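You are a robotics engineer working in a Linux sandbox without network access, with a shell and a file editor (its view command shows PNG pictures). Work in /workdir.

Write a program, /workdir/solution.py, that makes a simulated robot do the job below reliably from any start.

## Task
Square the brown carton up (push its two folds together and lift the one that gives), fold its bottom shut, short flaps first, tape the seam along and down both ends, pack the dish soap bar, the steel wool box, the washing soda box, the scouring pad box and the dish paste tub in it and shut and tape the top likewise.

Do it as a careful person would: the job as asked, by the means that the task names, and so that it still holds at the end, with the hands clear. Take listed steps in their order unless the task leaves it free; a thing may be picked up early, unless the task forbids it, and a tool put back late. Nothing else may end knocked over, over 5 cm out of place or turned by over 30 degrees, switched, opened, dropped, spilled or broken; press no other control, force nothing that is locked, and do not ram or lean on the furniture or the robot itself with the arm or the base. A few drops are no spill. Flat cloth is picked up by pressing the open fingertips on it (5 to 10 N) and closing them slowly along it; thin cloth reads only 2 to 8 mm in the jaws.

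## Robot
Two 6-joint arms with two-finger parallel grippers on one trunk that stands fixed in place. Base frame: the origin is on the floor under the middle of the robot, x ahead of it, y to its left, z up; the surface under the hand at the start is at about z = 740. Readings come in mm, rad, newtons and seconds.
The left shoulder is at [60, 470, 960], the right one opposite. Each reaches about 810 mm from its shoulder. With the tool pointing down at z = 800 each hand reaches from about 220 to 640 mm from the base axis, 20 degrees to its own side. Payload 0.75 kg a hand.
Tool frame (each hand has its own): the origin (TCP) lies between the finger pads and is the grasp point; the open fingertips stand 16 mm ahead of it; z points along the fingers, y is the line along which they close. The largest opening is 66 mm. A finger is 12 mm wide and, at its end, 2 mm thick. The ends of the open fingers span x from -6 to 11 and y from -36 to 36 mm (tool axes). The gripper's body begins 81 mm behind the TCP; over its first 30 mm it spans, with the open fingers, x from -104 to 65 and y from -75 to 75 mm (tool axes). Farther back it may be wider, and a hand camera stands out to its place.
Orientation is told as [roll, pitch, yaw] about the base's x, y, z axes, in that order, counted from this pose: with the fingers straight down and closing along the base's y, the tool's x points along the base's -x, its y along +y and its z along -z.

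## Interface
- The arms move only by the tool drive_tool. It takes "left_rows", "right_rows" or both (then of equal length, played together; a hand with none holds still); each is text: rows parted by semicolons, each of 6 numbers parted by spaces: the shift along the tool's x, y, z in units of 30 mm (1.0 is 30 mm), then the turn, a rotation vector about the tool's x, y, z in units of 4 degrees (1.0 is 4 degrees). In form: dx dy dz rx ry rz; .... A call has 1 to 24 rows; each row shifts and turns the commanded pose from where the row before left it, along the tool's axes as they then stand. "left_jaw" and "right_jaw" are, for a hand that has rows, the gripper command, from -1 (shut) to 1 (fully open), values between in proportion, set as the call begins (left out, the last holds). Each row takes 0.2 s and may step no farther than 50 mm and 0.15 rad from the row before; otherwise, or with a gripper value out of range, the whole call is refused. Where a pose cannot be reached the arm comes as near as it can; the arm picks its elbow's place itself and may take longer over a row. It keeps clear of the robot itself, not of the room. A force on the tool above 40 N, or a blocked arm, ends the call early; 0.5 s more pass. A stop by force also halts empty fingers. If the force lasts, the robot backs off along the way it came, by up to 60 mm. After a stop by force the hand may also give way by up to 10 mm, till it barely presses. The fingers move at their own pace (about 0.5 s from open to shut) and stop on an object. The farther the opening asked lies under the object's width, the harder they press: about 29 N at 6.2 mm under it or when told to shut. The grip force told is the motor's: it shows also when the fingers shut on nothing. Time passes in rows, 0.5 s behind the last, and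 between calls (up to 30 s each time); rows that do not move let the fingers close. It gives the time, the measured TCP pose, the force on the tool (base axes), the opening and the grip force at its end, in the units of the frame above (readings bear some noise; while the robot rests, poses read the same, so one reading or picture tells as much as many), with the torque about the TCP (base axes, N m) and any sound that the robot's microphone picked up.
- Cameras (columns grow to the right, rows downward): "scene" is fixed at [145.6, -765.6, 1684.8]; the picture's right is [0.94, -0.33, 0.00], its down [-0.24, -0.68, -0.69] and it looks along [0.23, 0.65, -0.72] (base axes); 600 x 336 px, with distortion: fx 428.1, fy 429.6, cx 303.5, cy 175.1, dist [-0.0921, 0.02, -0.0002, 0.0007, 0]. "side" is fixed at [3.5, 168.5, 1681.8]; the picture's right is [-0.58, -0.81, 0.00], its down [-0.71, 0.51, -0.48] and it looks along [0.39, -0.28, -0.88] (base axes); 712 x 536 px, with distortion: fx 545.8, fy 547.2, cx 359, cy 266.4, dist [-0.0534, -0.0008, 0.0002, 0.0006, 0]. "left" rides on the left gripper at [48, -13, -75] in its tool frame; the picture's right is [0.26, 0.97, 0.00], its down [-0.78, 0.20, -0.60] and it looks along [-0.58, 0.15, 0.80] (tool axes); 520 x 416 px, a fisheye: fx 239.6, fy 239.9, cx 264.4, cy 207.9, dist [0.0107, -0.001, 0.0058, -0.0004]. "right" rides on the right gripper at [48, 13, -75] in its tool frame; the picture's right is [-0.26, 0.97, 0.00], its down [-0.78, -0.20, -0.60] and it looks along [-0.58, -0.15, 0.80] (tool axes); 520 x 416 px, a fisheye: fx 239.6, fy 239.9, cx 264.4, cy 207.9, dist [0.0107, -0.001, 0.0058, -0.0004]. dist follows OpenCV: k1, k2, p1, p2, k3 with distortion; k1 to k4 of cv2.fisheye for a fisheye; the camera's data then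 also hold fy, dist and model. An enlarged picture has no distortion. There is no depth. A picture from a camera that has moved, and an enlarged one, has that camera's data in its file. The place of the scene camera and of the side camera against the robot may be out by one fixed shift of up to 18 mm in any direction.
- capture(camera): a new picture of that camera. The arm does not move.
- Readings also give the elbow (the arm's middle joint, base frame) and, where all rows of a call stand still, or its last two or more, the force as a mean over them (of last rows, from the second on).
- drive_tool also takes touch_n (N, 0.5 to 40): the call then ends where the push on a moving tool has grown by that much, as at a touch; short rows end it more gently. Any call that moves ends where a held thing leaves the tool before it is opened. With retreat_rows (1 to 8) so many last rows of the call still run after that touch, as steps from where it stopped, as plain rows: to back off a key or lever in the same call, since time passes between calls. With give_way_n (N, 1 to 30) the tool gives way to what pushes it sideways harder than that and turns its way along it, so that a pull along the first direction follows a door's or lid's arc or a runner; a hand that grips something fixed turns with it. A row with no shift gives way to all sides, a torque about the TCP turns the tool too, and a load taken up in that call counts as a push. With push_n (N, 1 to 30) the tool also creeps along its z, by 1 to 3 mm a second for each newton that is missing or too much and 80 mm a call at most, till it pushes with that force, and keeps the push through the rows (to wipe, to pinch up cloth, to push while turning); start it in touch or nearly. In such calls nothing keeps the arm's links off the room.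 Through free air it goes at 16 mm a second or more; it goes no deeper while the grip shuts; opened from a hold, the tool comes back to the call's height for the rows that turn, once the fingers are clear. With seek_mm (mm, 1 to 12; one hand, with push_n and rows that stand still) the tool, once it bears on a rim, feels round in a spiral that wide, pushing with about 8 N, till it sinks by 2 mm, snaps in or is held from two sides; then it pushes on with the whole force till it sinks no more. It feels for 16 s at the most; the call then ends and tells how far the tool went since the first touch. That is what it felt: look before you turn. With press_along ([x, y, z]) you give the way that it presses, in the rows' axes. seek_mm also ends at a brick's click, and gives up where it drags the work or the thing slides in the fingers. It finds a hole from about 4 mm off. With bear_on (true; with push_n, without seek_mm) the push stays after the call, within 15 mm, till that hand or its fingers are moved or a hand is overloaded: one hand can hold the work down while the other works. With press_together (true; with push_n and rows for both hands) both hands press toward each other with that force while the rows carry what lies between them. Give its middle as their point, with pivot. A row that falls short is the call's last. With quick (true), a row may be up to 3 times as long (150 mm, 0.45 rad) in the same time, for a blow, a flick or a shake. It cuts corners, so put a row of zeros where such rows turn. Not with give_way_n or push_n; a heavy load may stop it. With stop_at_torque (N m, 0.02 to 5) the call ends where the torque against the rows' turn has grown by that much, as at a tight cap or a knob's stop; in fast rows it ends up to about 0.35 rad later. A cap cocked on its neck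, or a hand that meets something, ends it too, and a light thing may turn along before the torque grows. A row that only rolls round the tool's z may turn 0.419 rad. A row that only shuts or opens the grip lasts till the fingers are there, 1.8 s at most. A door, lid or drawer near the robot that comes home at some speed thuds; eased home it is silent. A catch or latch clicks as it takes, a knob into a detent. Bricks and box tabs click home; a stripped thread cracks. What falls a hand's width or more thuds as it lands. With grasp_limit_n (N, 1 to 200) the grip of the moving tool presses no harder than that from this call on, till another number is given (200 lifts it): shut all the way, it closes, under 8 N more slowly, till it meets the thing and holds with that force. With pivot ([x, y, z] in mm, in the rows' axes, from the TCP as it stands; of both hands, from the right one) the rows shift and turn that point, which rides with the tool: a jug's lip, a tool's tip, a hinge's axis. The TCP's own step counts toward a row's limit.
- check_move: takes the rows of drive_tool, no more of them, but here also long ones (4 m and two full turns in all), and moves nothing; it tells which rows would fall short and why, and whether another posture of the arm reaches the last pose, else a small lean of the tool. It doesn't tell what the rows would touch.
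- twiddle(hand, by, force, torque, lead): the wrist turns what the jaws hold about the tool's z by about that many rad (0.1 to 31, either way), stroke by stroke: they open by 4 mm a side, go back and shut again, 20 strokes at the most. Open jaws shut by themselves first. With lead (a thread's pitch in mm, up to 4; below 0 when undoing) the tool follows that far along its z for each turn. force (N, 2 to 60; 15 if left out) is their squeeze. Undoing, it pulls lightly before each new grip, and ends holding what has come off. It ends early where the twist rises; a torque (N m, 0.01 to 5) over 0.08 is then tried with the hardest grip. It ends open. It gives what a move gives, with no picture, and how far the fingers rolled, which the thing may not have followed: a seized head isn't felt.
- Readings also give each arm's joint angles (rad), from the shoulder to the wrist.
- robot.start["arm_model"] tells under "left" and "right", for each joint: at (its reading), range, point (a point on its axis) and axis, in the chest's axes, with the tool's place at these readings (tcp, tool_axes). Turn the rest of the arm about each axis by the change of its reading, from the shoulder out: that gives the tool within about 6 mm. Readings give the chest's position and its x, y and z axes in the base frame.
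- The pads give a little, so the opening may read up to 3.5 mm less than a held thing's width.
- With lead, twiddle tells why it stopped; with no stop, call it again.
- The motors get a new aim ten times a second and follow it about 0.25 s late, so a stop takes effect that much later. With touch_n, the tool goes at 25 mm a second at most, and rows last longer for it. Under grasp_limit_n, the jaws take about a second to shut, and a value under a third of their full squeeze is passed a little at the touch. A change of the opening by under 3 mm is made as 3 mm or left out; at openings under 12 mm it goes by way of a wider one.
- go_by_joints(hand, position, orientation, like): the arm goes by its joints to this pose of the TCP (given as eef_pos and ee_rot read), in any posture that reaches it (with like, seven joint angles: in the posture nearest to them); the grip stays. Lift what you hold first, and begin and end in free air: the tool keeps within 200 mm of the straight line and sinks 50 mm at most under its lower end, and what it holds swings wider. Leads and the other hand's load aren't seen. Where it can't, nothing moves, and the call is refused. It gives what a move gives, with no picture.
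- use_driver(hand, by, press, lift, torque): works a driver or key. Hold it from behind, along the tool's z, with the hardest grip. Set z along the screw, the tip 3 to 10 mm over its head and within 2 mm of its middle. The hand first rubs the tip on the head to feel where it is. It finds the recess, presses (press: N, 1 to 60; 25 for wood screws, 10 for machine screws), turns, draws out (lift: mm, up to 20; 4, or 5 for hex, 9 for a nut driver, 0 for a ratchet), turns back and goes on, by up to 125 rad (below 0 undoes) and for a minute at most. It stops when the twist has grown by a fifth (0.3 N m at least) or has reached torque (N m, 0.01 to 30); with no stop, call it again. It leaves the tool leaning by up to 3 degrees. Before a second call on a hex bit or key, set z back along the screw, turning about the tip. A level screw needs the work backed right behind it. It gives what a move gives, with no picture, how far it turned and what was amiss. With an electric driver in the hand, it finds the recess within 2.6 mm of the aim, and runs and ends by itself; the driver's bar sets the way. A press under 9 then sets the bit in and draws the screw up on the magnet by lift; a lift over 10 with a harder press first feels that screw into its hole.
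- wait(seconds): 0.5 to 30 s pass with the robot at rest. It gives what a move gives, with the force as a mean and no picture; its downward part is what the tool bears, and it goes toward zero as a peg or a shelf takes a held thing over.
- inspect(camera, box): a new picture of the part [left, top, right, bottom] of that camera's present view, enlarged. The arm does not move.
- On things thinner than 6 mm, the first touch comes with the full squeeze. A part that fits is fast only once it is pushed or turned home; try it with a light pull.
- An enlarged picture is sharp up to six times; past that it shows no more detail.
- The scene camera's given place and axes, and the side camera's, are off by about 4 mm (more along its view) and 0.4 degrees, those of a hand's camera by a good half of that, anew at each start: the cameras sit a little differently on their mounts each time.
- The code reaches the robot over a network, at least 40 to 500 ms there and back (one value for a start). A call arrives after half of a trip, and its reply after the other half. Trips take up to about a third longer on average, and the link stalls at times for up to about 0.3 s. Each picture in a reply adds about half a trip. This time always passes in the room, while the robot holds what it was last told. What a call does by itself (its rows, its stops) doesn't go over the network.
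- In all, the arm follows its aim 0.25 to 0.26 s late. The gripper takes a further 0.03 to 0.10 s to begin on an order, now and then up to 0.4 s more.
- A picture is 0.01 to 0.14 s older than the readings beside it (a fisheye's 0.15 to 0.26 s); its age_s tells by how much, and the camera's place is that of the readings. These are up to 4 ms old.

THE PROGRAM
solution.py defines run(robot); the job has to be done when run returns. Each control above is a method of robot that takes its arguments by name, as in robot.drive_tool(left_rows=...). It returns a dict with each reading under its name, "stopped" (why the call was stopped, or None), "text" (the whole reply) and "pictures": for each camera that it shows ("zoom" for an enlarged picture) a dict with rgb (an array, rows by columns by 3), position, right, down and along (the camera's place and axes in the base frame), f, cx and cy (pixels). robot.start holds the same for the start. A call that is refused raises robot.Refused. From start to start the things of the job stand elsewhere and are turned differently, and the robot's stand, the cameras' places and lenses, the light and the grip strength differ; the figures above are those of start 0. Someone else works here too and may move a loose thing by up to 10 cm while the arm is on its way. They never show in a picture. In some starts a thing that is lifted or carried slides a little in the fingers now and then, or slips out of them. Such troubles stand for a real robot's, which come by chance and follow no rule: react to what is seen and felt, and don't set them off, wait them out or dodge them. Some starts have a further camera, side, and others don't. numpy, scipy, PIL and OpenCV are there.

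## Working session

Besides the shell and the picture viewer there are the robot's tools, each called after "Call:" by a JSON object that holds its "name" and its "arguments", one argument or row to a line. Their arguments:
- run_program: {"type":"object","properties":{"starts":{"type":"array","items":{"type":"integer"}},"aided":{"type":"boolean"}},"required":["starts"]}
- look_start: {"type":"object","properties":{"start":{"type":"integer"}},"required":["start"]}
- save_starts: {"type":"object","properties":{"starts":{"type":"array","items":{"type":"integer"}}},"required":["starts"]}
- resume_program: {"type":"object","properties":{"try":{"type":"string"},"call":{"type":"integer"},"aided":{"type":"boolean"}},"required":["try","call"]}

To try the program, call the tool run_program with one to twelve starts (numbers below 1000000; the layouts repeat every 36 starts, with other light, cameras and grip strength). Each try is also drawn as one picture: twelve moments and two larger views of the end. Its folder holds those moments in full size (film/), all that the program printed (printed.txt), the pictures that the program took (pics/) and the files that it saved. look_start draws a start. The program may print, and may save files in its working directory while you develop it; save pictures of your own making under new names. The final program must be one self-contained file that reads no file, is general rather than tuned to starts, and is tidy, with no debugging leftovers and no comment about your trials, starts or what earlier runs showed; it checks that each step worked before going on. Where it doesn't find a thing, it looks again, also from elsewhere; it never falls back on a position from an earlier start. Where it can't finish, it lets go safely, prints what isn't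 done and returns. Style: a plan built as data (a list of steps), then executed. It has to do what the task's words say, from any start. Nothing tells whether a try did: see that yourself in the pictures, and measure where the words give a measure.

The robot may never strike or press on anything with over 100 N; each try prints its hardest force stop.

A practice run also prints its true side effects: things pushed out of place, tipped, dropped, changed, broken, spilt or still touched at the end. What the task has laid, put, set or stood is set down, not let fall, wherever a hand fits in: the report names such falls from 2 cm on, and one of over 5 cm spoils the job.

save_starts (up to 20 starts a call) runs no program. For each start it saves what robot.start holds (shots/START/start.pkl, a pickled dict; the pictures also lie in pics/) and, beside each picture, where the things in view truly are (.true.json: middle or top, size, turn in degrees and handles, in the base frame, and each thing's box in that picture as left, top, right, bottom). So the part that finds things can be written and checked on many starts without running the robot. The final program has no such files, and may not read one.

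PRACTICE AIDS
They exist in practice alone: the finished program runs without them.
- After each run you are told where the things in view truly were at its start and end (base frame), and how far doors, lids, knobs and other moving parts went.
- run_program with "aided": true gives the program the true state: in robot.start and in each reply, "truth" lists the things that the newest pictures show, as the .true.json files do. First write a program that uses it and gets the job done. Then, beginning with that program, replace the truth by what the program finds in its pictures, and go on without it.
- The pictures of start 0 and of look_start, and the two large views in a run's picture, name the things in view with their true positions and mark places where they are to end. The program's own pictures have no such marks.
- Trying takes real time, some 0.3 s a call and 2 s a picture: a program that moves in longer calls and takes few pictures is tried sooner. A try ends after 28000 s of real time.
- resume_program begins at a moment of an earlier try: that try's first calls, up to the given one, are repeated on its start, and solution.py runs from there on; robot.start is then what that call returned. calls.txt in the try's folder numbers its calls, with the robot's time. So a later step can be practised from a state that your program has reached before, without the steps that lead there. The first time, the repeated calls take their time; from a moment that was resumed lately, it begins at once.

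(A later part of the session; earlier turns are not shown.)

```bash
cd /workdir; cat src/m_job.py
```

```text
# ---------------------------------------------------------------- the carton
# The carton is a Spot headed along its seam, toward its left end; its across points to the near side.

PLUS_EDGE, MINUS_EDGE = vec(9, 0, 16), vec(-3, 0, 16)  # the two corners of a fingertip
HOLD_DOWN = 12                                         # N; a fingertip that presses much harder digs into the board
TAPING_YAW = 137                                       # at this heading the right arm can follow the whole seam


class Job:
    """What is known about the table as the work goes on."""

    def __init__(self, robot):
        self.rig = Rig(robot)
        self.eyes = Eyes(self.rig)
        self.box = self.hinge = self.gun = self.gun_home = self.held = None
        self.flaps = UPRIGHT
        self.goods = {}

    def goods_corners(self):
        return np.concatenate([np.zeros((0, 3))] + [corners_of(solids(good.shape(), at)) for good, at in self.goods.items()])

    def beside_goods(self, yaw, gap, nearest, x=None):
        """A place for the carton that leaves the gap to the goods on the table."""
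        spot = Spot(vec(x or max(345, self.eyes.table_near + 92), nearest), yaw)
        while (abs(spot.local(self.goods_corners())[:, :2]) < vec(HALF_LENGTH, HALF_WIDTH) + gap).all(1).any():
            spot = Spot(spot.centre + 3 * Y, yaw)
        return spot

    def station(self, yaw):
        return Spot(self.beside_goods(TAPING_YAW, 18, 35).centre, yaw)

    def see_box(self, guess, flaps, hands=HANDS):
        self.box, self.flaps = self.eyes.standing(guess, self.hinge, flaps, hands)

    def lane(self):
        """The carton's seam, headed the way the tape is laid; its across points to the far side."""
        return Spot(self.box.centre, self.box.yaw - 180)

    def note(self, tag, **where):
        pass


def find_goods(job, carton_shape):
    job.goods.update(job.eyes.goods(GOODS, solids(carton_shape, job.box) + solids(gun_bulk(), job.gun)))
    job.rig.park()


def survey(job):
    job.box, job.gun = job.eyes.survey()
    job.gun_home = job.gun
    find_goods(job, lying_carton(2))


def slide_box(job, goal, top, newtons):
    """Slide the carton to the goal under a fingertip of each hand."""
    rig, start = job.rig, job.box

    def press(share, lift, force=0):
        def stage(side):
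            here, ahead = (start.toward(goal, part).at(side * 88, 0, top + lift) for part in (share, share + 0.1))
            drag = 0.35 * capped(ahead - here, 1) * (share > 0)
            out = start.toward(goal, 0.5).at(side * 88, 0, 0) - at_height(rig.arms[HANDS[side < 0]].shoulder, 0)
            near = np.interp(np.linalg.norm(out), [380, 500], [1, 0])
            return way(here, pointing(side * (35 * near - 50), 60 + 22 * near), force * (drag - Z))
        return stage

    rig.both(press(0, 120), press(0, 25), jaws={"left": 0, "right": 0})
    rig.both(press(0, 2), press(0, -2, newtons), step=10, hold=1)
    rig.both(*[press(share, -2, newtons) for share in np.linspace(0.1, 1, 6)], step=10, hold=2)
    short = {hand: at_height(capped(rig.lag(hand), 12), 0) for hand in HANDS}
    rig.move(*[[shifted(rig.aim(hand), -short[hand])] for hand in HANDS], step=5, hold=1)
    rig.both(press(1, 10), press(1, 60), step=20)


def line_up(job):
    """Bring the flat carton to where both hands can get at its folds, first nudging goods aside that crowd the right one."""
    goal = Spot(vec(408, job.eyes.table_left - 202), 90)
    corners = goal.local(job.goods_corners())
    if ((corners[:, 0] > -204) & (abs(corners[:, 1]) < 50)).any():
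        aside = Spot(goal.at(-42, 0, 0), 90)
        slide_box(job, aside, TABLE + 10, 8)
        job.box = job.eyes.flat_carton(aside)
        find_goods(job, lying_carton(2))
    for _ in range(4):
        if job.box.near(goal, 8, 3):
            return
        slide_box(job, goal, TABLE + 10, 8)
        job.box = job.eyes.flat_carton(goal)
    raise Trouble("the flat carton could not be lined up")


def leaning(flat, degrees):
    return tool_frame(flat.along * sin(degrees) - Z * cos(degrees), flat.across)


def left_fold(angle):
    """The carton is made to slide to the right as it opens, to leave the left hand room."""
    return 171 - 64 * np.clip((angle - 15) / 70, 0, 1)


def at_folds(flat, angle, leans, newtons=0, gap=0, down=0):
    """Waypoints of both hands, a corner of the fingertips at either fold, with the short walls at that angle."""
    foot = flat.at(left_fold(angle), 0, TABLE + BOARD)
    corner = foot - (200 + 142 * cos(angle)) * flat.along + 142 * sin(angle) * Z
    bite, inward = np.interp(angle, [12, 45, 90], [1, 8, 5]) - gap, unit(foot - corner)
    left, right = np.interp(angle, [35, 75], [leans[0], 42]), np.interp(angle, [35, 90], [leans[1], 35])
    return (way(at_height(foot - bite * flat.along, TABLE + 12 * sin(left) - 2), leaning(flat, -left),
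                -newtons * flat.along - (3 + newtons / 7) * Z, PLUS_EDGE),
            way(corner + bite * inward - down * Z, leaning(flat, right), newtons * inward, MINUS_EDGE))


def raise_walls(job, flat, fold, leans, newtons):
    """Push the two folds together and lift the right one till the walls stand square. Tells whether they do."""
    rig, first = job.rig, fold if fold > 10 else -1

    def follow(angles, step):
        return rig.move(*zip(*[at_folds(flat, angle, leans, np.interp(angle, [15, 45], [newtons, 2]), 0, np.interp(angle, [70, 88], [0, 18]))
                               for angle in angles]), step=step)

    def span():
        return np.linalg.norm(rig.tip("left", PLUS_EDGE) - rig.tip("right", MINUS_EDGE))

    def diagonal(angle):
        return np.hypot(200 + 140 * cos(angle), 140 * sin(angle))

    outside, proof = at_folds(flat, first, leans, gap=10 if first < 0 else 20), max(33, fold + 15)
    rig.move(*[[shifted(waypoint, 160 * Z), shifted(waypoint, 45 * Z)] for waypoint in outside], jaws={"left": 50, "right": 50})
    rig.settle(*HANDS)
    rig.move(*zip(outside), step=10, hold=1)
    gripped = rig.move(*zip(at_folds(flat, first, leans)), step=4) and follow([first] * 2, 4)
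    expected = min(span() - diagonal(first), 0) + diagonal(proof)
    job.note("squeezed")
    if gripped and follow([*np.arange(first, 14, 0.6), *np.linspace(max(14, first), proof, 7)], 8) and -9 < span() - expected < 6:
        job.note("proof")
        return (follow(np.linspace(proof, 88, 10), 8) and rig.go("right", at_folds(flat, 90, leans, 0, 0, 30)[1], step=8)
                and rig.lag("right")[2] > 15)
    job.note("no proof")
    rig.move(*zip(at_folds(flat, max(8, first), leans, gap=-4), at_folds(flat, max(8, first), leans, gap=14)), step=8)
    return False


def bend_creases(rig, flat):
    """While the right hand holds the carton square, the left takes over and bends it past square, so that it stays."""
    def on_top(angle, down):
        return way(flat.at(-47 - 140 * cos(angle), 0, TABLE + 7 + 140 * sin(angle) - down), leaning(flat, -28), point=MINUS_EDGE)

    foot, corner = (*rig.aim("left")[:2], NO_PUSH), at_folds(flat, 94, (42, 35))[1]
    rig.go("left", shifted(foot, 40 * flat.along + 15 * Z), shifted(foot, 150 * flat.along + 100 * Z), step=15)
    rig.go("left", way(flat.at(240, 0, 960), leaning(flat, -28)), on_top(96, -60), on_top(96, -10))
    rig.go("left", on_top(96, 22), step=8)
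    rig.go("right", shifted(corner, -12 * Z), shifted(corner, 25 * Z - 15 * flat.along), step=8)
    rig.go("right", shifted(corner, 110 * Z - 160 * flat.along))
    rig.go("left", *[on_top(*stage) for stage in ((100, 22), (110, 20), (116, 18), (124, 14), (132, 11), (138, 10))], step=6)
    rig.wait(12)
    rig.go("left", *[on_top(*stage) for stage in ((130, 4), (120, 2), (110, 0), (100, -4), (94, -10), (100, -30))], step=8)
    rig.go("left", on_top(120, -110))


def square_up(job):
    rig, fold = job.rig, 0
    for leans, newtons in (((16, 30), 20), ((16, 34), 19), ((14, 27), 22), ((19, 32), 17), ((15, 30), 15)):
        if fold <= 10:
            line_up(job)
        flat = job.box if fold <= 10 else Spot(job.box.at(101 + 70 * cos(fold) - left_fold(fold), 0, 0), job.box.yaw)
        opened = raise_walls(job, flat, fold, leans, newtons)
        job.note("up")
        if opened:
            bend_creases(rig, flat)
        else:
            rig.move(*[[way(rig.tip(hand) + 25 * side * flat.along + 70 * Z, rig.aim(hand)[1])] for hand, side in SIDES.items()], step=12)
        job.box, fold = job.eyes.tube(flat, (90, 65, 40, 2) if opened else (2, 20, 40))
        if fold > 80:
            return
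    raise Trouble("the carton could not be squared up")


def stand_bottom_up(job):
    """Pinch the upper bottom flap of the lying tube, and swing it up till the tube stands."""
    rig, start, goal = job.rig, job.box, job.station(90)
    aside = np.clip(60 - start.centre[1], -40, 20)

    def pinching(share, lift=0, back=0):
        spot, rolled = start.toward(goal, share), 90 * share
        swung = turn(spot.along, rolled)
        middle = spot.at(0, 0, TABLE + HALF_WIDTH * cos(rolled) + HALF_HEIGHT * sin(rolled) + lift)
        dip = 20 * (1 - share)
        R = swung @ tool_frame(heading(spot.yaw - 118) * cos(dip) - Z * sin(dip), Z)
        return way(middle + swung @ (aside * spot.along + 96 * spot.across + 71.75 * Z) - back * R[:, 2], R)

    rig.go("left", shifted(pinching(0, 0, 50), 110 * Z), pinching(0, 0, 45), jaw=36)
    rig.settle("left")
    rig.go("left", pinching(0), step=10)
    rig.settle("left")
    rig.grip("left", 0)
    job.note("pinched")
    rig.go("left", pinching(0, 18), *[pinching(share, 18) for share in np.linspace(0.1, 1, 10)], step=14, spin=5)
    rig.go("left", pinching(1, 4), pinching(1, -4), step=6, hold=1)
    rig.grip("left", 36)
    rig.go("left", pinching(1, 50, 15), step=15)
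    job.hinge = ON_FLAPS
    job.see_box(goal, UPRIGHT)


def on_flap(hinge, out, R, angle, reach, bite=0, newtons=0):
    """A waypoint with the fingertips on the outside of a flap at that angle, that far from its hinge."""
    normal = out * cos(angle) + Z * sin(angle)
    return way(hinge + reach * (Z * cos(angle) - out * sin(angle)) + (3 - bite) * normal, R, -newtons * normal)


def on_short_flap(job, side, angle, bite=0, newtons=0, reach=36, t=0):
    out, lean = side * job.box.along, np.interp(angle, [60, 120], [25, 10])
    return on_flap(job.box.at(side * 101.75, t, job.hinge - BOARD), out,
                   tool_frame(-Z * cos(lean) - out * sin(lean), job.box.along), angle, reach, bite, newtons)


def push_short_flaps_level(job, t=0):
    def pushing(angle, bite=0, newtons=0, reach=36):
        return lambda side: on_short_flap(job, side, angle, bite, newtons, reach, t)

    job.rig.both(pushing(0, -30, reach=110), pushing(0, -15), jaws={"left": 0, "right": 0})
    job.rig.settle(*HANDS)
    job.rig.both(pushing(0), pushing(15, 0, 3), *[pushing(angle, 0, 4) for angle in (30, 45, 60, 75, 90)], step=8, hold=1)


def fold_short_flaps(job):
    """Push both short flaps well past level, so that they spring back only to level."""
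    def pushing(angle, bite=0, newtons=0):
        return lambda side: on_short_flap(job, side, angle, bite, newtons)

    push_short_flaps_level(job)
    job.rig.both(*[pushing(angle, 0, 4) for angle in (105, 120, 135)], pushing(140, 4, 10), step=8, hold=1)
    job.note("over")
    job.rig.wait(12)
    job.rig.both(*[pushing(angle, -4) for angle in (120, 100, 80)], pushing(70, -90), step=12)
    job.see_box(job.box, (0, 89, 0, 89))


def fold_short_flaps_on_goods(job):
    """Only the left flap has room to go past level; the right one is held down till the near long flap traps it."""
    rig, box = job.rig, job.box

    def near_flap(angle, bite=0, newtons=0, reach=54):
        return on_flap(box.at(60, 71.75, job.hinge), box.across, pointing(box.yaw - 180, 55), angle, reach, bite, newtons)

    push_short_flaps_level(job, -25)
    rig.go("right", on_short_flap(job, -1, 102, 1, 14, t=-25), step=8, hold=1)
    rig.go("left", *[on_short_flap(job, 1, angle, 0, 4, t=-25) for angle in (105, 120, 135)],
           on_short_flap(job, 1, 142, 3, 8, t=-25), step=8, hold=1)
    job.note("over")
    rig.wait(12)
    rig.go("left", *[on_short_flap(job, 1, angle, -4, t=-25) for angle in (120, 100, 80)],
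           on_short_flap(job, 1, 70, -100, t=-25), step=12)
    rig.go("left", near_flap(0, -30, reach=115), near_flap(0, -18))
    rig.settle("left")
    job.note("behind")
    rig.go("left", near_flap(0), *[near_flap(angle, 0, 6) for angle in (15, 30, 45, 60, 75, 88)], step=8, hold=1)
    job.note("trapped")
    rig.wait(6)
    rig.move([near_flap(60, -8), near_flap(45, -80)],
             [on_short_flap(job, -1, 80, -4, t=-25), on_short_flap(job, -1, 70, -100, t=-25)], step=15)
    job.see_box(box, (0, 88, 50, 88))


def take_far_flap(job, goal):
    """The left hand pinches the far long flap and takes the carton to the goal by it."""
    rig, start = job.rig, job.box

    def pinching(share, z):
        spot = start.toward(goal, share)
        return way(spot.at(30, -71.75, job.hinge + z), tool_frame(-0.45 * spot.along - Z, -spot.across))

    rig.go("left", pinching(0, 95), jaw=36)
    rig.settle("left")
    rig.go("left", pinching(0, 40), step=15)
    rig.settle("left")
    rig.grip("left", 0)
    rig.go("left", *[pinching(share, 41) for share in np.linspace(0.1, 1, 10)], step=14, hold=1)
    rig.settle("left")
    job.box = goal
    job.note("turned")


def let_flap_go(job):
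    p, R, _ = job.rig.aim("left")
    job.rig.go("left", (p, R, NO_PUSH), jaw=36, hold=2)
    job.rig.shift("left", -65 * R[:, 2])


def bring_box(job, goal):
    for _ in range(3):
        if job.box.near(goal, 14, 6):
            return
        take_far_flap(job, goal)
        let_flap_go(job)
        job.see_box(goal, job.flaps)
    raise Trouble("the carton could not be put in place")


def on_lid(job, s, t, lift, newtons=0, slant=72):
    lane = job.lane()
    return way(lane.at(s, t, job.hinge + lift), on_edge(lane.yaw - slant, 45, -1), -newtons * Z)


def hold_lid(job, slant):
    """The left hand, holding both long flaps down, swivels on its fingertip."""
    job.rig.go("left", on_lid(job, 55, -9, 2, HOLD_DOWN, slant), step=8, spin=4, hold=1)


def fold_long_flaps(job):
    """Turn the carton for taping and fold its long flaps. The left hand ends up holding both down."""
    rig = job.rig

    def pushing(hand, angle, bite=0, newtons=0, reach=54):
        lane, side = job.lane(), SIDES[hand]
        R = on_lid(job, 0, 0, 0)[1] if hand == "left" else pointing(lane.yaw + 90, 45)
        return on_flap(lane.at(11 + 41 * side, side * 71.75, job.hinge), side * lane.across, R, angle, reach, bite, newtons)

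    def fold(hand, start):
        rig.go(hand, pushing(hand, 0, -35, reach=110), pushing(hand, start, -15), jaw=0)
        rig.settle(hand)
        rig.go(hand, pushing(hand, start), *[pushing(hand, angle, 0, 7) for angle in np.arange(start + 12, 80, 13)],
               pushing(hand, 90, 0, HOLD_DOWN + 2), step=7, hold=1)
        job.note(hand + " folded")

    near = job.flaps[2]
    take_far_flap(job, job.station(TAPING_YAW))
    p, R, _ = rig.aim("left")
    rig.go("left", way(p + R @ TIP - 3 * Z, R, -10 * Z), hold=1)
    fold("right", max(0, near - 10))
    job.box = Spot(job.box.centre + job.box.across * (rig.lag("left") @ job.box.across), job.box.yaw)
    let_flap_go(job)
    job.see_box(job.box, (0, 90, 90, 90), ["left"])
    fold("left", 0)
    rig.go("left", on_lid(job, 53, 17, 7), on_lid(job, 55, -9, 9), on_lid(job, 55, -9, 2, HOLD_DOWN), step=8, hold=1)
    rig.go("right", pushing("right", 90, -14), pushing("right", 60, -90), step=15)
    hold_lid(job, 45)
    job.note("held")
    job.see_box(job.box, SHUT, ["right"])
    if min(job.flaps[0], job.flaps[2]) < 72:
        raise Trouble("the long flaps did not go down")


def turn_over(job):
    """Squeeze the end walls between the fingertips, lift the carton and roll it half a turn."""
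    rig, x = job.rig, max(370, job.eyes.table_near + 95)
    square = Spot(vec(x, job.station(90).centre[1]), 89)
    for _ in range(4):
        if job.box.near(square, 15, 5):
            break
        slide_box(job, square, ON_FLAPS + BOARD, 7)
        job.see_box(square, SHUT)
    start, goal = job.box, job.beside_goods(90, 18, 10, x)

    def squeezing(share, lift, gap=-2, newtons=10):
        spot = start.toward(goal, share)

        def stage(side):
            R = on_edge(spot.yaw, 30)
            if side > 0:
                R = pointing(spot.yaw - 180, 0) @ about_z(np.radians(90 + 180 * share))
            return way(spot.at(side * (HALF_LENGTH + gap), 0, 828 + lift), R, -side * newtons * spot.along)
        return stage

    rig.both(squeezing(0, 130, 40, 0), squeezing(0, 0, 15, 0), jaws={"left": 50, "right": 0})
    rig.settle(*HANDS)
    rig.both(squeezing(0, 0, 2, 0), squeezing(0, 0), step=5, hold=1)
    job.note("squeezed")
    rig.both(squeezing(0, 40), step=10)
    job.note("lifted")
    rig.both(*[squeezing(share, 40) for share in np.linspace(0.1, 0.5, 5)], hold=1)
    job.note("half")
    rig.both(*[squeezing(share, 40) for share in np.linspace(0.6, 1, 5)], hold=3)
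    job.note("rolled")
    rig.both(squeezing(1, 8), squeezing(1, -2), step=6, hold=1)
    job.note("set")
    rig.both(squeezing(1, 0, 10, 0), squeezing(1, 20, 40, 0), squeezing(1, 150, 60, 0), step=20)
    job.hinge = ON_BOTTOM
    job.see_box(goal, UPRIGHT)
```

```bash
cd /workdir; cat src/n_gun.py src/o_pack.py
```

```text
# ---------------------------------------------------------------- the tape gun

END_GRIP, MID_GRIP = -165, -113                        # places along the handle


def on_handle(gun, s, dip, lift=0):
    return way(gun.at(s, HANDLE_SIDE, 768 + lift), pointing(gun.yaw, dip))


def see_gun(job, guess, hand="right"):
    job.gun = job.eyes.gun(guess, hand, job.hinge + 110 if job.hinge else 860)


def drag(rig, hand, touch, slide, R, newtons):
    """Press a fingertip on a thing's top and slide the thing over the table."""
    back = 110 * Z - 60 * unit(at_height(R[:, 2], 0))
    rig.go(hand, way(touch + back, R), way(touch + 25 * Z, R), jaw=0)
    rig.settle(hand)
    rig.go(hand, way(touch + 3 * Z, R), way(touch - 2 * Z, R, -newtons * Z), step=6, hold=1)
    rig.go(hand, way(touch - 2 * Z + slide, R, newtons * (0.5 * unit(slide) - Z)), step=6, hold=1)
    rig.go(hand, way(touch + slide + 20 * Z, R), way(touch + slide + back, R), step=20)


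def drag_gun(job, goal):
    """The left hand drags the gun by its hub, if it reaches that far."""
    arm, slide = job.rig.arms["left"], goal.centre - job.gun.centre
    offset = max((at_height(gun.centre - arm.shoulder, 0) for gun in (job.gun, goal)), key=np.linalg.norm)
    touch = job.gun.at(0, 0, 797) - unit(offset) * np.clip(np.linalg.norm(offset) - 730, 0, 28)
    R = on_edge(bearing(offset), 46)
    if not all(arm.reaches(way(place, R), 588) for place in (touch, touch + slide)):
        return False
    job.rig.park("right")
    drag(job.rig, "left", touch, slide, R, 7)
    see_gun(job, goal, "left")
    job.rig.park("left")
    return True


def draw_gun_nearer(job):
    """Where the right hand cannot get round the handle, the left drags the gun toward it."""
    def beyond(gun):
        return np.hypot(*(gun.at(HANDLE_END, HANDLE_SIDE, 0) - job.rig.arms["right"].shoulder)[:2]) - 705

    for _ in range(3):
        goal = job.gun
        while beyond(goal) > 0:
            goal = Spot(goal.centre - (vec(4, 1, 0) if goal.centre[0] > 610 else 4 * Y), goal.yaw)
        if beyond(job.gun) < 15 or not drag_gun(job, goal):
            return


def swing_handle(job, yaw):
    """Hook a finger round the end of the handle and swing the gun about its roll."""
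    rig, gun, side = job.rig, job.gun, np.sign(job.gun.yaw - yaw)

    def hooked(angle, slack=0, lift=0):
        corner = Spot(gun.centre, angle).at(HANDLE_END, HANDLE_SIDE - 10 * side, 772 + lift)
        for ease in np.linspace(0, 1, 11):
            azimuth, dip = min(angle, 62) - 24 * ease, 48 - 16 * ease
            if side < 0:
                azimuth = min(angle, 70) - 20 * ease
            waypoint = way(corner + 12 * heading(azimuth if side > 0 else angle) + side * (31 - slack) * heading(azimuth + 90),
                           pointing(azimuth, dip))
            if rig.arms["right"].reaches(waypoint, 572 + 16 * ease):
                break
        return waypoint

    rig.go("right", shifted(hooked(gun.yaw, 10), vec(-40, -40, 110)), hooked(gun.yaw, 10, 35), jaw=66)
    rig.settle("right")
    rig.go("right", hooked(gun.yaw, 10), step=10)
    rig.go("right", *[hooked(angle) for angle in np.linspace(gun.yaw, yaw, 6)], step=8, hold=1)
    job.note("swung", at=gun.at(-60, 0, 780))
    rig.go("right", hooked(yaw, 15), shifted(hooked(yaw, 15), vec(-25, -25, 90)), step=20)
    see_gun(job, Spot(gun.centre, yaw))


def take_handle(job, s, dip):
    rig, gun = job.rig, job.gun
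    rig.go("right", shifted(on_handle(gun, s, dip), 130 * Z - 50 * gun.along), on_handle(gun, s, dip, 35), jaw=56)
    rig.settle("right")
    rig.go("right", on_handle(gun, s, dip), step=10)
    rig.settle("right")
    rig.grip("right", 0)
    job.note("gripped", at=gun.at(-60, 0, 780))


def let_handle_go(job):
    p, R, _ = job.rig.aim("right")
    job.rig.go("right", (p, R, NO_PUSH), jaw=56, hold=2)
    job.rig.go("right", (p + 45 * Z - 15 * R[:, 2], R, NO_PUSH), (p + 120 * Z - 60 * R[:, 2], R, NO_PUSH), step=20)


def handle_dip(job, gun, s):
    """The steepest dip at which the right hand reaches that place on the handle, if any."""
    return next((dip for dip in range(48, 35, -2) if job.rig.arms["right"].reaches(on_handle(gun, s, dip), 580)), None)


def slide_gun(job, goal):
    """Take the gun by the end of its handle and slide it over the table."""
    start = job.gun
    take_handle(job, END_GRIP, handle_dip(job, start, END_GRIP))
    stages = [start.toward(goal, share) for share in np.linspace(0.25, 1, 4)]
    job.rig.go("right", *[on_handle(gun, END_GRIP, handle_dip(job, gun, END_GRIP) or 36, 2) for gun in stages],
               step=8, spin=3, hold=1)
    let_handle_go(job)
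    see_gun(job, goal)


def lay_gun_ready(job):
    """Bring the gun to lie so that the right hand can take the middle of its handle."""
    arm = job.rig.arms["right"]
    see_gun(job, job.gun)
    for _ in range(6):
        gun = job.gun
        if gun.yaw < 72 and arm.reaches(on_handle(gun, MID_GRIP, 47), 562):
            return
        if gun.yaw < 72 and handle_dip(job, gun, END_GRIP):
            while not arm.reaches(on_handle(gun, MID_GRIP, 47), 550):
                gun = Spot(gun.at(-4, 0, 0), gun.yaw)
            slide_gun(job, gun)
        else:
            swing_handle(job, min(62, gun.yaw - 8))
    raise Trouble("the tape gun could not be brought within reach")


def make_gun_ready(job):
    lay_gun_ready(job)
    job.rig.park()


def take_gun(job):
    """Lift the gun by its handle and let it swing plumb between the fingers."""
    rig = job.rig
    lay_gun_ready(job)
    take_handle(job, MID_GRIP, 47)
    gun, hanging = job.gun, job.lane().at(215, -90, 1075)
    pivot = gun.local(rig.tip("right", TIP - 3 * Z))
    rig.go("right", *[way(gun.at(MID_GRIP - back, HANDLE_SIDE, z), pointing(gun.yaw, dip), carried * Z)
                      for back, z, dip, carried in ((12, 790, 47, 3), (45, 880, 46, 3), (85, 1000, 42, 5), (105, 1050, 38, 5))],
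           way(hanging, pointing(job.box.yaw - 90, 28 if job.hinge == ON_FLAPS else 35), 5 * Z), step=10, spin=3, hold=3)
    rig.grip("right", 0, grasp_limit_n=14)
    hold_lid(job, 72)
    rig.grip("right", 0, grasp_limit_n=200)
    rig.arms["right"].trim = np.zeros(6)
    R = rig.pose("right")[1]
    down = unit(R.T @ -Z * [1, 0, 1])
    axes = np.c_[down, Y, np.cross(down, Y)]
    job.held = job.eyes.held_gun(TIP - 3 * Z - axes @ vec(pivot[0], HANDLE_SIDE, pivot[2]), axes)
    job.note("plumb", at=hanging - 100 * Z)


def rolling(job, s, z, lean, forward=0, up=0, t=0):
    """A waypoint with the held gun's roller on the lane, the handle leaning forward and the roller pushing so."""
    lane, (origin, axes) = job.lane(), job.held
    along = -Z * cos(lean) - lane.along * sin(lean)
    R = np.c_[along, np.cross(lane.across, along), lane.across] @ axes.T
    p, R, push = way(lane.at(s, t, job.hinge + z), R, forward * lane.along + (up + 1) * Z, origin + axes @ ROLLER)
    return p, R, push + wrench(R, origin + axes @ GUN_WEIGHT_AT, 5 * Z)


def tape_seam(job):
    """Roll the gun up the near end wall, along the seam and down the far end wall, and tear the tape off."""
    rig = job.rig

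    def roll(*stages, step=5):
        """Tells how many rips of unrolling tape were heard."""
        rig.sounds = ""
        rig.go("right", *[rolling(job, *stage) for stage in stages], step=step, spin=3, hold=2)
        job.note("roll %d %d" % stages[-1][:2], at=job.lane().at(stages[-1][0], 0, job.hinge + 50), size=400)
        return rig.sounds.count("rip")

    def along_wall(end, first, *rest):
        """Press the roller on an end wall and run it through the heights, each with its lean."""
        for newtons in (6, 8, 10):
            pressed = end * (120 - 2 * newtons)
            rips = roll((end * 132, *first), (end * 120, *first), (pressed, *first, -end * newtons), step=7)
            if rips + roll(*[(pressed, *stage, -end * newtons, -2 * end) for stage in rest]):
                return

    def along_top(rips, *stages):
        """Press the roller on the lid and run it through the places, each with its lean."""
        for more in (0, 2, 4):
            if more:
                roll(*[(s, 24, lean) for s, lean in stages[::-1]], step=8)
            if roll(*[(s, 12 - 2 * more, lean, 2, -np.interp(lean, [25, 42], [10, 7]) - more) for s, lean in stages], step=6) >= rips:
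                return

    roll((150, 35, 15, 0, 0, -70), (-40, 35, 18, 0, 0, -60), (-142, 25, 18), (-136, -20, 12), step=15)
    rig.settle("right")
    along_wall(-1, (-53, 8), (-32, 12), (-12, 21))
    roll((-126, -8, 22), (-126, 28, 22), (-93, 26, 21), step=7)
    rig.settle("right")
    along_top(1, (-93, 21), (-45, 11))
    rig.go("left", on_lid(job, 55, -9, 18), on_lid(job, 45, 48, 18), on_lid(job, 45, 50, 2, 8), step=10, hold=1)
    along_top(2, (-45, 11), (-20, 12), (35, 26))
    along_top(2, (35, 26), (85, 40), (106, 45))
    roll((132, 12, 62))
    along_wall(1, (-10, 82), (-58, 82))
    roll((150, -50, 55), (215, -20, 20), step=8)
    rig.go("left", on_lid(job, 45, 50, 20), on_lid(job, 20, 110, 90), step=20)
    rig.park("left")
    job.flaps = SHUT


def lay_gun_down(job):
    """Stand the gun on its roller and let it lean over till it lies where it was taken."""
    rig, gun = job.rig, job.gun
    origin, axes = job.held
    length = np.linalg.norm((origin + axes @ ROLLER - TIP) * [1, 0, 1])
    hang = np.degrees(np.arctan2(axes[2, 0], axes[0, 0]))

    def lowering(ahead, height, dip, carried):
        return way(gun.at(MID_GRIP + ahead, HANDLE_SIDE, height), pointing(gun.yaw, dip), carried * Z)

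    def propped(tilt):
        return TABLE + 10 + length * cos(tilt) + 25 * sin(tilt)

    rig.go("right", lowering(-20, TABLE + length + 70, hang, 5), lowering(35, TABLE + length + 45, hang - 22, 5), step=12, spin=3)
    job.note("tilted", at=gun.at(-20, 0, 850))
    rig.go("right", lowering(45, propped(24), hang - 20, 4), step=6, spin=3, hold=1)
    job.note("standing", at=gun.at(-20, 0, 850))
    rig.go("right", lowering(0, propped(42), 10, 3), step=6, spin=3, hold=1)
    job.note("leaning", at=gun.at(-20, 0, 850))
    rig.go("right", lowering(0, 850, 28, 3), lowering(0, 800, 42, 3), lowering(0, 768, 47, 1), step=7, spin=3, hold=2)
    job.note("lying", at=gun.at(-20, 0, 800))
    let_handle_go(job)
    job.held = None
    see_gun(job, gun)


def check_tape(job):
    job.see_box(job.box, SHUT)
    views = job.eyes.from_aside(HANDS) + job.eyes.look("right", job.box.at(-60, 0, job.hinge), ((-45, 48, 280),), job.hinge + 60)
    job.rig.park()
    job.eyes.tape_on(views, job.box, job.hinge)


def put_gun_back(job):
    """Slide and swing the lying gun back to where it was found."""
    home = job.gun_home
    for _ in range(3):
        gun = job.gun
        back = Spot(home.centre, gun.yaw)
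        goal = next((gun.toward(back, share) for share in np.linspace(1, 0, 11)
                     if handle_dip(job, gun.toward(back, share), END_GRIP)), gun)
        if gun.yaw < 75 and not gun.near(goal, 15, 90):
            slide_gun(job, goal)
        if abs(job.gun.yaw - home.yaw) > 10:
            swing_handle(job, home.yaw)
        if not job.gun.near(home, 25, 90):
            drag_gun(job, Spot(home.centre, job.gun.yaw))
        if job.gun.near(home, 28, 14):
            return job.rig.park()
    raise Trouble("the tape gun is not quite back in its place")


# ---------------------------------------------------------------- the goods
# The hand fits into the carton only near its middle, leaning back, with its fingers closing along the seam.

CARRY_HEIGHT = 962


def grip_point(good):
    """How far beyond the middle of a good, and how far below its top, the fingers take it."""
    return (0, 13) if good.is_round else (good.size[0] / 2 - 14, 9)


def taking(good, spot, azimuth, lift=0):
    ahead, down = grip_point(good)
    return way(at_height(spot.centre, TABLE + good.size[2] - down + lift) + ahead * heading(azimuth),
               pointing(azimuth, 70 if good.is_round else 58))


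def in_box(box, s, t, z, dip, lean=0):
    return way(box.at(s, -t, z), turn(box.across, -lean) @ pointing(box.yaw - 90, dip))


def place_for_packing(job):
    """Turn the carton so that the right hand reaches into it over a long wall."""
    bring_box(job, job.beside_goods(180, 40, 0, max(310, job.eyes.table_near + 76)))


def pick(job, good):
    """Take one of the goods off the table, drawing it nearer first if need be."""
    rig, arm = job.rig, job.rig.arms["right"]
    for _ in range(6):
        others = solids(standing_carton(job.hinge, UPRIGHT), job.box) + solids(gun_bulk(), job.gun)
        others += [solid for other, spot in job.goods.items() if other is not good for solid in solids(other.shape(), spot)]
        spot = job.eyes.good(good, job.goods[good], others) if good in job.goods else None
        if not spot:
            job.goods.update(job.eyes.goods([good], others, 960))
            continue
        job.goods[good] = spot
        outward = bearing(spot.centre - arm.shoulder)
        azimuth = outward if good.is_round else outward + wrap(spot.yaw - outward - 10, 180) + 10
        nearer = next(mm for mm in range(0, 400, 5) if arm.reaches(shifted(taking(good, spot, azimuth, 30), -mm * heading(outward)), 578))
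        if nearer:
            slide, top = -(nearer + 15) * heading(outward), at_height(spot.centre, TABLE + good.size[2] + 2)
            drag(rig, "right", top, slide, on_edge(outward, 48), 4)
            job.goods[good] = Spot(spot.centre + slide, spot.yaw)
            continue
        back = -45 * heading(outward)
        rig.go("right", shifted(taking(good, spot, azimuth, 100), back), taking(good, spot, azimuth, 25), jaw=66)
        rig.settle("right")
        rig.go("right", taking(good, spot, azimuth), step=8)
        rig.settle("right")
        rig.grip("right", 0)
        job.note("taken", at=spot.at(0, 0, 800))
        if abs(rig.opening("right") - good.size[1] + 1.5) < 5:
            rig.go("right", taking(good, spot, azimuth, 45), shifted(taking(good, spot, azimuth, 120), back), step=15)
            del job.goods[good]
            return
        rig.grip("right", 66)
        rig.go("right", shifted(taking(good, spot, azimuth, 100), back))
    raise Trouble(f"the {good.name} could not be picked up")


def pack(job, good, s, t, z, dip):
    """Set one of the goods down in the carton, the fingertips at s along the seam, t beyond it and the height z."""
    rig = job.rig
    pick(job, good)
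    job.see_box(job.box, job.flaps, ["left"])
    box, lean, entry = job.box, 0.42 * s, max(68, dip + 2)
    outside = in_box(box, s / 4, -130, CARRY_HEIGHT, dip)
    descent = [in_box(box, s / 4, t - 30, CARRY_HEIGHT, dip), in_box(box, 0.7 * s, t - 22, 925, dip + 2, lean),
               in_box(box, 0.8 * s, t - 6, 885, entry - 2, lean), in_box(box, 0.85 * s, t - 3, 850, entry, lean),
               in_box(box, 0.95 * s, t, z + 15, dip + 1, lean)]
    rig.go("right", outside, descent[0], step=22, spin=6)
    rig.go("right", *descent[1:3], step=15, spin=4)
    rig.settle("right")
    job.note("over box")
    rig.go("right", *descent[3:], in_box(box, s, t, z, dip, lean), step=8, spin=3, hold=1)
    job.note("down")
    rig.grip("right", min(66, good.size[1] + 14))
    job.note("let go")
    rig.go("right", *descent[:2:-1], step=12)
    rig.go("right", *descent[2::-1], outside)


def place_for_closing(job):
    job.see_box(job.box, job.flaps)
    bring_box(job, Spot(vec(375, 10), 90))
```

```bash
cd /workdir; cat src/d_shapes.py src/g_eyes.py
```

```text
# ---------------------------------------------------------------- shapes
# A shape is a list of convex prisms; a prism is an array of its two end rings of corners.

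BOARD, FLAP = 3.5, 70
HINGE_HEIGHTS = (50.75, 47.25)                         # long and short flaps, from the carton's middle
UPRIGHT, SHUT = (0, 0, 0, 0), (90, 90, 90, 90)         # flap angles: far, left, near, right
ON_FLAPS, ON_BOTTOM = TABLE + 172, TABLE + 102.75      # height of the upper long hinges of the standing carton
HALF_LENGTH, HALF_WIDTH, HALF_HEIGHT = 103.5, 73.5, 120.5   # outside, with the flaps out


def slab(corner, a, b, c):
    ring = corner + np.array([0 * a, a, a + b, b])
    return np.array([ring, ring + c])


def block(middle, size):
    return slab(middle - size / 2, *np.diag(size))


def drum(foot, radius, height):
    ring = foot + 1.006 * radius * np.array([heading(angle) for angle in range(0, 360, 15)])
    return np.array([ring, ring + height * Z])


def carton(fold, upper, lower):
    """Walls and flaps about the carton's middle, its axis along z; fold is the angle between the walls."""
    slant = 70 * heading(180 - fold)
    corners = [-100 * X - slant, 100 * X - slant, 100 * X + slant, -100 * X + slant]
    panels = []
    for k, (a, b) in enumerate(zip(corners, corners[1:] + corners[:1])):
        run, half = unit(b - a), HINGE_HEIGHTS[k % 2]
        out = vec(run[1], -run[0], 0)
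        panels.append(slab(a - half * Z, b - a, 2 * half * Z, BOARD * out))
        for up, angle in ((Z, upper[k]), (-Z, lower[k])):
            face = out * cos(angle) + up * sin(angle)
            panels.append(slab(a + 3 * run + half * up + BOARD / 2 * (out - face), b - a - 6 * run,
                               FLAP * (up * cos(angle) - out * sin(angle)), BOARD * face))
    return panels


def lying_carton(fold):
    return [panel[..., [0, 2, 1]] + (TABLE + BOARD + 70 * sin(fold)) * Z for panel in carton(fold, UPRIGHT, UPRIGHT)]


def standing_carton(hinge, upper):
    """The carton with its upper long hinges at that height: on its open flaps, or on a closed end."""
    lower = UPRIGHT if hinge == ON_FLAPS else SHUT
    return [panel + (hinge - HINGE_HEIGHTS[0]) * Z for panel in carton(90, upper, lower)]


# The gun's own axes are those of a Spot at the middle of its roll, headed toward its roller, as it lies on its side.
ROLLER, GUN_WEIGHT_AT = vec(107.6, -61, 769), vec(-17, -11, 769)
HANDLE_END, HANDLE_SIDE = -189, -25.5


def lying_gun():
    """The red parts of the tape gun."""
    return [drum(793.5 * Z, 37.3, 1), block(vec(-125, -26, 769), vec(127, 18.5, 35))]


def gun_bulk():
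    """Roughly the room that the whole lying gun takes."""
    return [drum(TABLE * Z, 58, 58), block(vec(75, -30, 768), vec(100, 95, 56)), block(vec(-120, -26, 768), vec(146, 28, 48))]


class Good:
    """One of the things to pack: its size, and the colours of its label's ground and ink."""

    def __init__(self, name, size, ground, ink, is_round=False):
        self.name, self.size, self.is_round = name, vec(*size), is_round
        self.ground, self.ink = vec(*ground), vec(*ink)

    def shape(self, foot=TABLE):
        if self.is_round:
            return [drum(foot * Z, self.size[0] / 2, self.size[2])]
        return [block((foot + self.size[2] / 2) * Z, self.size)]

    def label(self, s, t):
        """How far these points of its top lie outside the rim, and their colour: a line of text and a band."""
        half = self.size / 2
        outside = np.hypot(s, t) - half[0] if self.is_round else np.maximum(abs(s) - half[0], abs(t) - half[1])
        inked = np.where(t < -0.6 * half[1], 1, 0.65 * (abs(t / half[1] - 0.42) < 0.24) * (abs(s) < 0.86 * half[0]))
        return outside, self.ground + inked[..., None] * (self.ink - self.ground)


WHITE, GREEN, ORANGE = (220, 228, 226), (88, 155, 102), (228, 145, 60)
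SOAP = Good("dish soap bar", (80, 50, 30), (225, 228, 105), GREEN)
WOOL = Good("steel wool box", (75, 50, 40), (90, 140, 215), WHITE)
SODA = Good("washing soda box", (70, 45, 36), (205, 85, 75), WHITE)
PADS = Good("scouring pad box", (80, 50, 38), WHITE, GREEN)
TUB = Good("dish paste tub", (57, 57, 38), ORANGE, ORANGE, is_round=True)
GOODS = (SODA, TUB, PADS, WOOL, SOAP)                  # the easiest to tell first


def solids(shape, spot):
    return [spot.place(prism) for prism in shape]


def placed(shape, pose):
    return solids(shape, Spot(pose[:2], pose[2]))


def edge_points(shape, spacing):
    """Points along all edges of a shape, as pairs of corner numbers and the share of the way between them."""
    pairs, first = [], 0
    for prism in shape:
        count = prism.shape[1]
        ring, following = first + np.arange(count), first + (np.arange(count) + 1) % count
        pairs += [np.c_[ring, following], np.c_[ring, following] + count, np.c_[ring, ring + count]]
        first += 2 * count
    pairs, corners = np.concatenate(pairs), corners_of(shape)
    counts = np.round(np.linalg.norm(corners[pairs[:, 0]] - corners[pairs[:, 1]], axis=1) / spacing + 0.1).astype(int)
    return np.repeat(pairs, counts, axis=0), np.concatenate([(np.arange(n) + 0.5) / max(n, 1) for n in counts])[:, None]


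def corners_of(shape):
    return np.concatenate([prism.reshape(-1, 3) for prism in shape])


def between(corners, pairs, shares):
    return corners[pairs[:, 0]] * (1 - shares) + corners[pairs[:, 1]] * shares


def struck(shape, eye, points, depth=np.inf):
    """Which of the rays from the eye through the points meet the shape, before that multiple of their length."""
    hit = np.zeros(len(points), bool)
    for ring, other in shape:
        cap = np.cross(ring[1] - ring[0], ring[2] - ring[1])
        normals = np.vstack([np.cross(np.roll(ring, -1, axis=0) - ring, other - ring), cap, cap])
        anchors = np.vstack([ring, ring[0], other[0]])
        normals *= np.sign(((anchors - (ring + other).mean(0) / 2) * normals).sum(1))[:, None]
        slopes = (points - eye) @ normals.T + 1e-9
        reach = ((anchors - eye) * normals).sum(1) / slopes
        enter = np.where(slopes < 0, reach, 0).max(1)
        hit |= enter < np.minimum(np.where(slopes > 0, reach, np.inf).min(1), depth)
    return hit


def outline(shape, eye, spacing, hidden_by=()):
    """The edge points of a shape that stand against the background, and the way out from each."""
    pairs, shares = edge_points(shape, spacing)
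    corners = corners_of(shape)
    out = np.cross(corners[pairs[:, 1]] - corners[pairs[:, 0]], between(corners, pairs, shares) - eye)
    out /= np.linalg.norm(out, axis=1)[:, None]
    pairs, shares, out = np.r_[pairs, pairs], np.r_[shares, shares], np.r_[out, -out]
    for margin in (0.3, 3.5):
        free = ~struck(shape, eye, between(corners, pairs, shares) + margin * out)
        pairs, shares, out = pairs[free], shares[free], out[free]
    free = ~struck(hidden_by, eye, between(corners, pairs, shares), 1)
    return pairs[free], shares[free], out[free]


# ---------------------------------------------------------------- eyes
# A stance is where a camera looks from: azimuth off the arm's own line, dip, distance and roll.

ALL_ROUND = ((-38, 58, 360), (-10, 62, 340, 75), (0, 68, 380), (38, 58, 360), (0, 62, 340, -75), (0, 55, 240))
WORK_AREA, GUN_AREA, GOODS_AREA = vec(420, 40, 745), vec(660, 40, 770), vec(500, -200, 760)


class Eyes:
    """Finds things with the cameras on the hands."""

    def __init__(self, rig):
        self.rig = rig
        self.tints = {hand: [] for hand in HANDS}
        self.table_near = self.table_left = None

    def picture(self, hand):
        view = View(self.rig.arms[hand], self.rig.angles(hand), self.rig.call("capture", camera=hand)["pictures"][hand])
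        tint, brightness = view.table_colour() or (None, 180)
        if tint is not None:
            self.tints[hand].append(tint)
        view.balance(np.median(self.tints[hand] or [TABLE_TINT], axis=0), brightness)
        return view

    def look(self, hand, target, stances, above=860):
        """Pictures of the target from as near the stances as the arm allows, the fingers above that height."""
        arm, views = self.rig.arms[hand], []
        for azimuth, dip, distance, *roll in stances:
            for dipped in sorted(range(30, 80, 3), key=lambda other: abs(other - dip)):
                waypoint = looking(hand, target, bearing(target - arm.shoulder) + SIDES[hand] * azimuth, dipped,
                                   max(distance, (above + 100 - target[2]) / sin(dipped)), *roll)
                if arm.reaches(waypoint, 560):
                    self.rig.go(hand, waypoint, jaw=66, step=40, spin=8, hold=2)
                    views.append(self.picture(hand))
                    break
        return views

    def from_aside(self, hands):
        self.rig.park(*hands)
        return [self.picture(hand) for hand in hands]

    def survey(self):
        """Look at the flat carton and the gun from many sides, to learn how the arms truly stand. Gives both."""
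        arms = self.rig.arms
        for target in (WORK_AREA, WORK_AREA + 40 * X, WORK_AREA + 50 * Y):
            views = self.from_aside(HANDS)
            for hand in HANDS:
                views += self.look(hand, target, ALL_ROUND) + self.look(hand, GUN_AREA, ((25, 45, 250), (0, 50, 330)))
                self.rig.park(hand)
            flat = search(views[2:6:2], lying_carton(2), "card", vec(*target[:2], 90), 180, range(-45, 46, 9), 20)[0]
            (flat,), _ = calibrate(views, arms, [(lying_carton(2), "card", flat)], rough=True)
            gun = search(views, lying_gun(), "red", vec(*GUN_AREA[:2], 90), 220, (-20, -10, 0, 10, 20), 10)[0]
            poses, agreeing = calibrate(views, arms, [(lying_carton(2), "card", flat), (lying_gun(), "red", gun)], rough=False)
            self.table_left = table_edge(views, Y, np.arange(100, 480, 2.0), np.arange(290, 620, 10))
            self.table_near = -table_edge(views, -X, np.arange(-340, -180, 2.0), np.arange(-450, 150, 10))
            self.note("survey", views, flat, gun, poses, agreeing, self.table_near, self.table_left)
            if agreeing > 0.65:
                return [Spot(pose[:2], pose[2]) for pose in poses]
        raise Trouble("the flat carton and the tape gun were not found")

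    def fit(self, name, views, model, colours, guess, spreads, span, turns):
        """Fit a model to the views; its first three values are its pose. Gives nothing if it does not fit."""
        pose, step = guess[:3], max(7, span / 7)
        for reach, angles in ((span, turns), (1.5 * step, turns / 3)):
            pose = search(views, model(*guess[3:]), colours, pose, reach, np.linspace(-angles, angles, 7), step)[0]
            step = 5
        values, share, count = refine(views, lambda values: placed(model(*values[3:]), values[:3]), colours,
                                      np.r_[pose, guess[3:]], np.r_[20, 20, 10, spreads])
        self.note(name, views, values, share, count)
        return (Spot(values[:2], values[2]), values[3:]) if share > 0.65 and count > 40 else None

    def find(self, name, views, hands, above, model, colours, guess, variants=((),), spreads=()):
        """Find a thing near the guess in the views; failing that farther off, and then from elsewhere."""
        for stances in ((), ((20, 55, 330), (-25, 62, 340))):
            for hand in hands if stances else ():
                views = views[:len(views) * (hand != hands[0])] + self.look(hand, guess.at(0, 0, 790), stances, above)
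                self.rig.park(hand)
            for span, turns in ((35, 9), (130, 30)):
                for variant in variants:
                    found = self.fit(name, views, model, colours, vec(*guess.centre[:2], guess.yaw, *variant), spreads, span, turns)
                    if found:
                        return found
        raise Trouble(f"the {name} was not found")

    def flat_carton(self, guess):
        return self.find("flat carton", self.from_aside(HANDS), HANDS, 860, lambda: lying_carton(2), "card", guess)[0]

    def tube(self, guess, folds):
        """The lying carton, and the angle between its walls, which is expected near one of the folds."""
        spot, (fold,) = self.find("lying carton", self.from_aside(HANDS), HANDS, 950, lying_carton, "card", guess,
                                  [[fold] for fold in folds], [15])
        return spot, fold

    def standing(self, guess, hinge, flaps, hands=HANDS):
        """The standing carton, and the angles of its upper flaps."""
        return self.find("standing carton", self.from_aside(hands), hands, hinge + 115,
                         lambda *angles: standing_carton(hinge, angles), "card", guess, [flaps], [10] * 4)

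    def tape_on(self, views, box, hinge):
        """The shares of the left end, the seam and the right end that show tape, which is more orange than the card beside it."""
        faces = [(side * box.along, [box.at(side * HALF_LENGTH, 0, hinge - down) for down in (12, 28, 44)]) for side in (1, -1)]
        faces.insert(1, (Z, [box.at(s, 0, hinge + BOARD) for s in range(-90, 91, 20)]))
        shares = []
        for normal, points in faces:
            rows = np.array(points)[:, None] + np.outer([0, -45, 45], box.across)
            tints = [view.shades_at(rows) @ vec(1, -1, 0) for view in views if unit(view.eye - points[1]) @ normal > 0.3]
            contrast = np.ma.masked_invalid([tint[:, 0] - np.fmin(tint[:, 1], tint[:, 2]) for tint in tints] + [np.nan * rows[:, 0, 0]])
            shares.append(np.mean(contrast.max(0).filled(0) > 0.15))
            self.note("tape", views, contrast.filled(-9))
        return shares

    def gun(self, guess, hand, above):
        views = self.look(hand, guess.at(-50, 0, 775), ((-10, 55, 300),), above)
        return self.find("tape gun", views, [hand], above, lying_gun, "red", guess)[0]

    def held_gun(self, origin, axes):
        """How the gun sits in the right hand, from a guess: a point of the gun is at origin + axes @ point."""
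        views = [self.picture(hand) for hand in HANDS]
        p, R = self.rig.pose("right")

        def seated(values):
            spin = rot_exp(values[:3])
            return TIP + spin @ (origin - TIP) + values[3:], spin @ axes

        def model(values):
            at, turned = seated(values)
            return [p + (at + prism @ turned.T) @ R.T for prism in lying_gun()]

        fits = [refine(views, model, "red", vec(0, swing, 0, 0, 0, 0), vec(0.03, 0.15, 0.03, 8, 2, 8))
                for swing in (0, -0.08, 0.08, -0.2, 0.2)]
        values, share, count = max(fits, key=lambda fit: fit[2])
        self.note("held gun", views, values, share, count, p + R @ (seated(values)[0] + seated(values)[1] @ ROLLER))
        return seated(values)

    def goods(self, wanted, others, above=860):
        """Where the wanted goods lie, among the other solids."""
        found = {}
        for stances in (((0, 70, 300), (-40, 55, 280)), ((30, 60, 280), (-15, 50, 250))):
            views = sum((self.look("right", GOODS_AREA + x * X, stances, above) for x in (-130, 120)), [])
            for good in wanted:
                if good not in found:
                    known = [solid for other, pose in found.items() for solid in placed(other.shape(), pose)]
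                    pose, score = spot_good(views, good, GOODS_AREA, 280, others + known)
                    self.note(good.name, views, pose, score)
                    if score > 0.58:
                        found[good] = pose
            if len(found) == len(wanted):
                break
        return {good: Spot(pose[:2], pose[2]) for good, pose in found.items()}

    def good(self, good, guess, others):
        """Look closely at one of the goods; gives nothing if it is not near the guess."""
        views = []
        for stance in ((-25, 58, 220), (-50, 50, 260), (10, 60, 260)):
            views += self.look("right", guess.at(0, 0, 770), [stance], 880)
            for span in (30, 120) if views else ():
                pose, score = spot_good(views, good, guess.centre, span, others)
                self.note(good.name, views, pose, score)
                if score > 0.58:
                    return Spot(pose[:2], pose[2])

    def note(self, tag, views, *facts):
        pass
```

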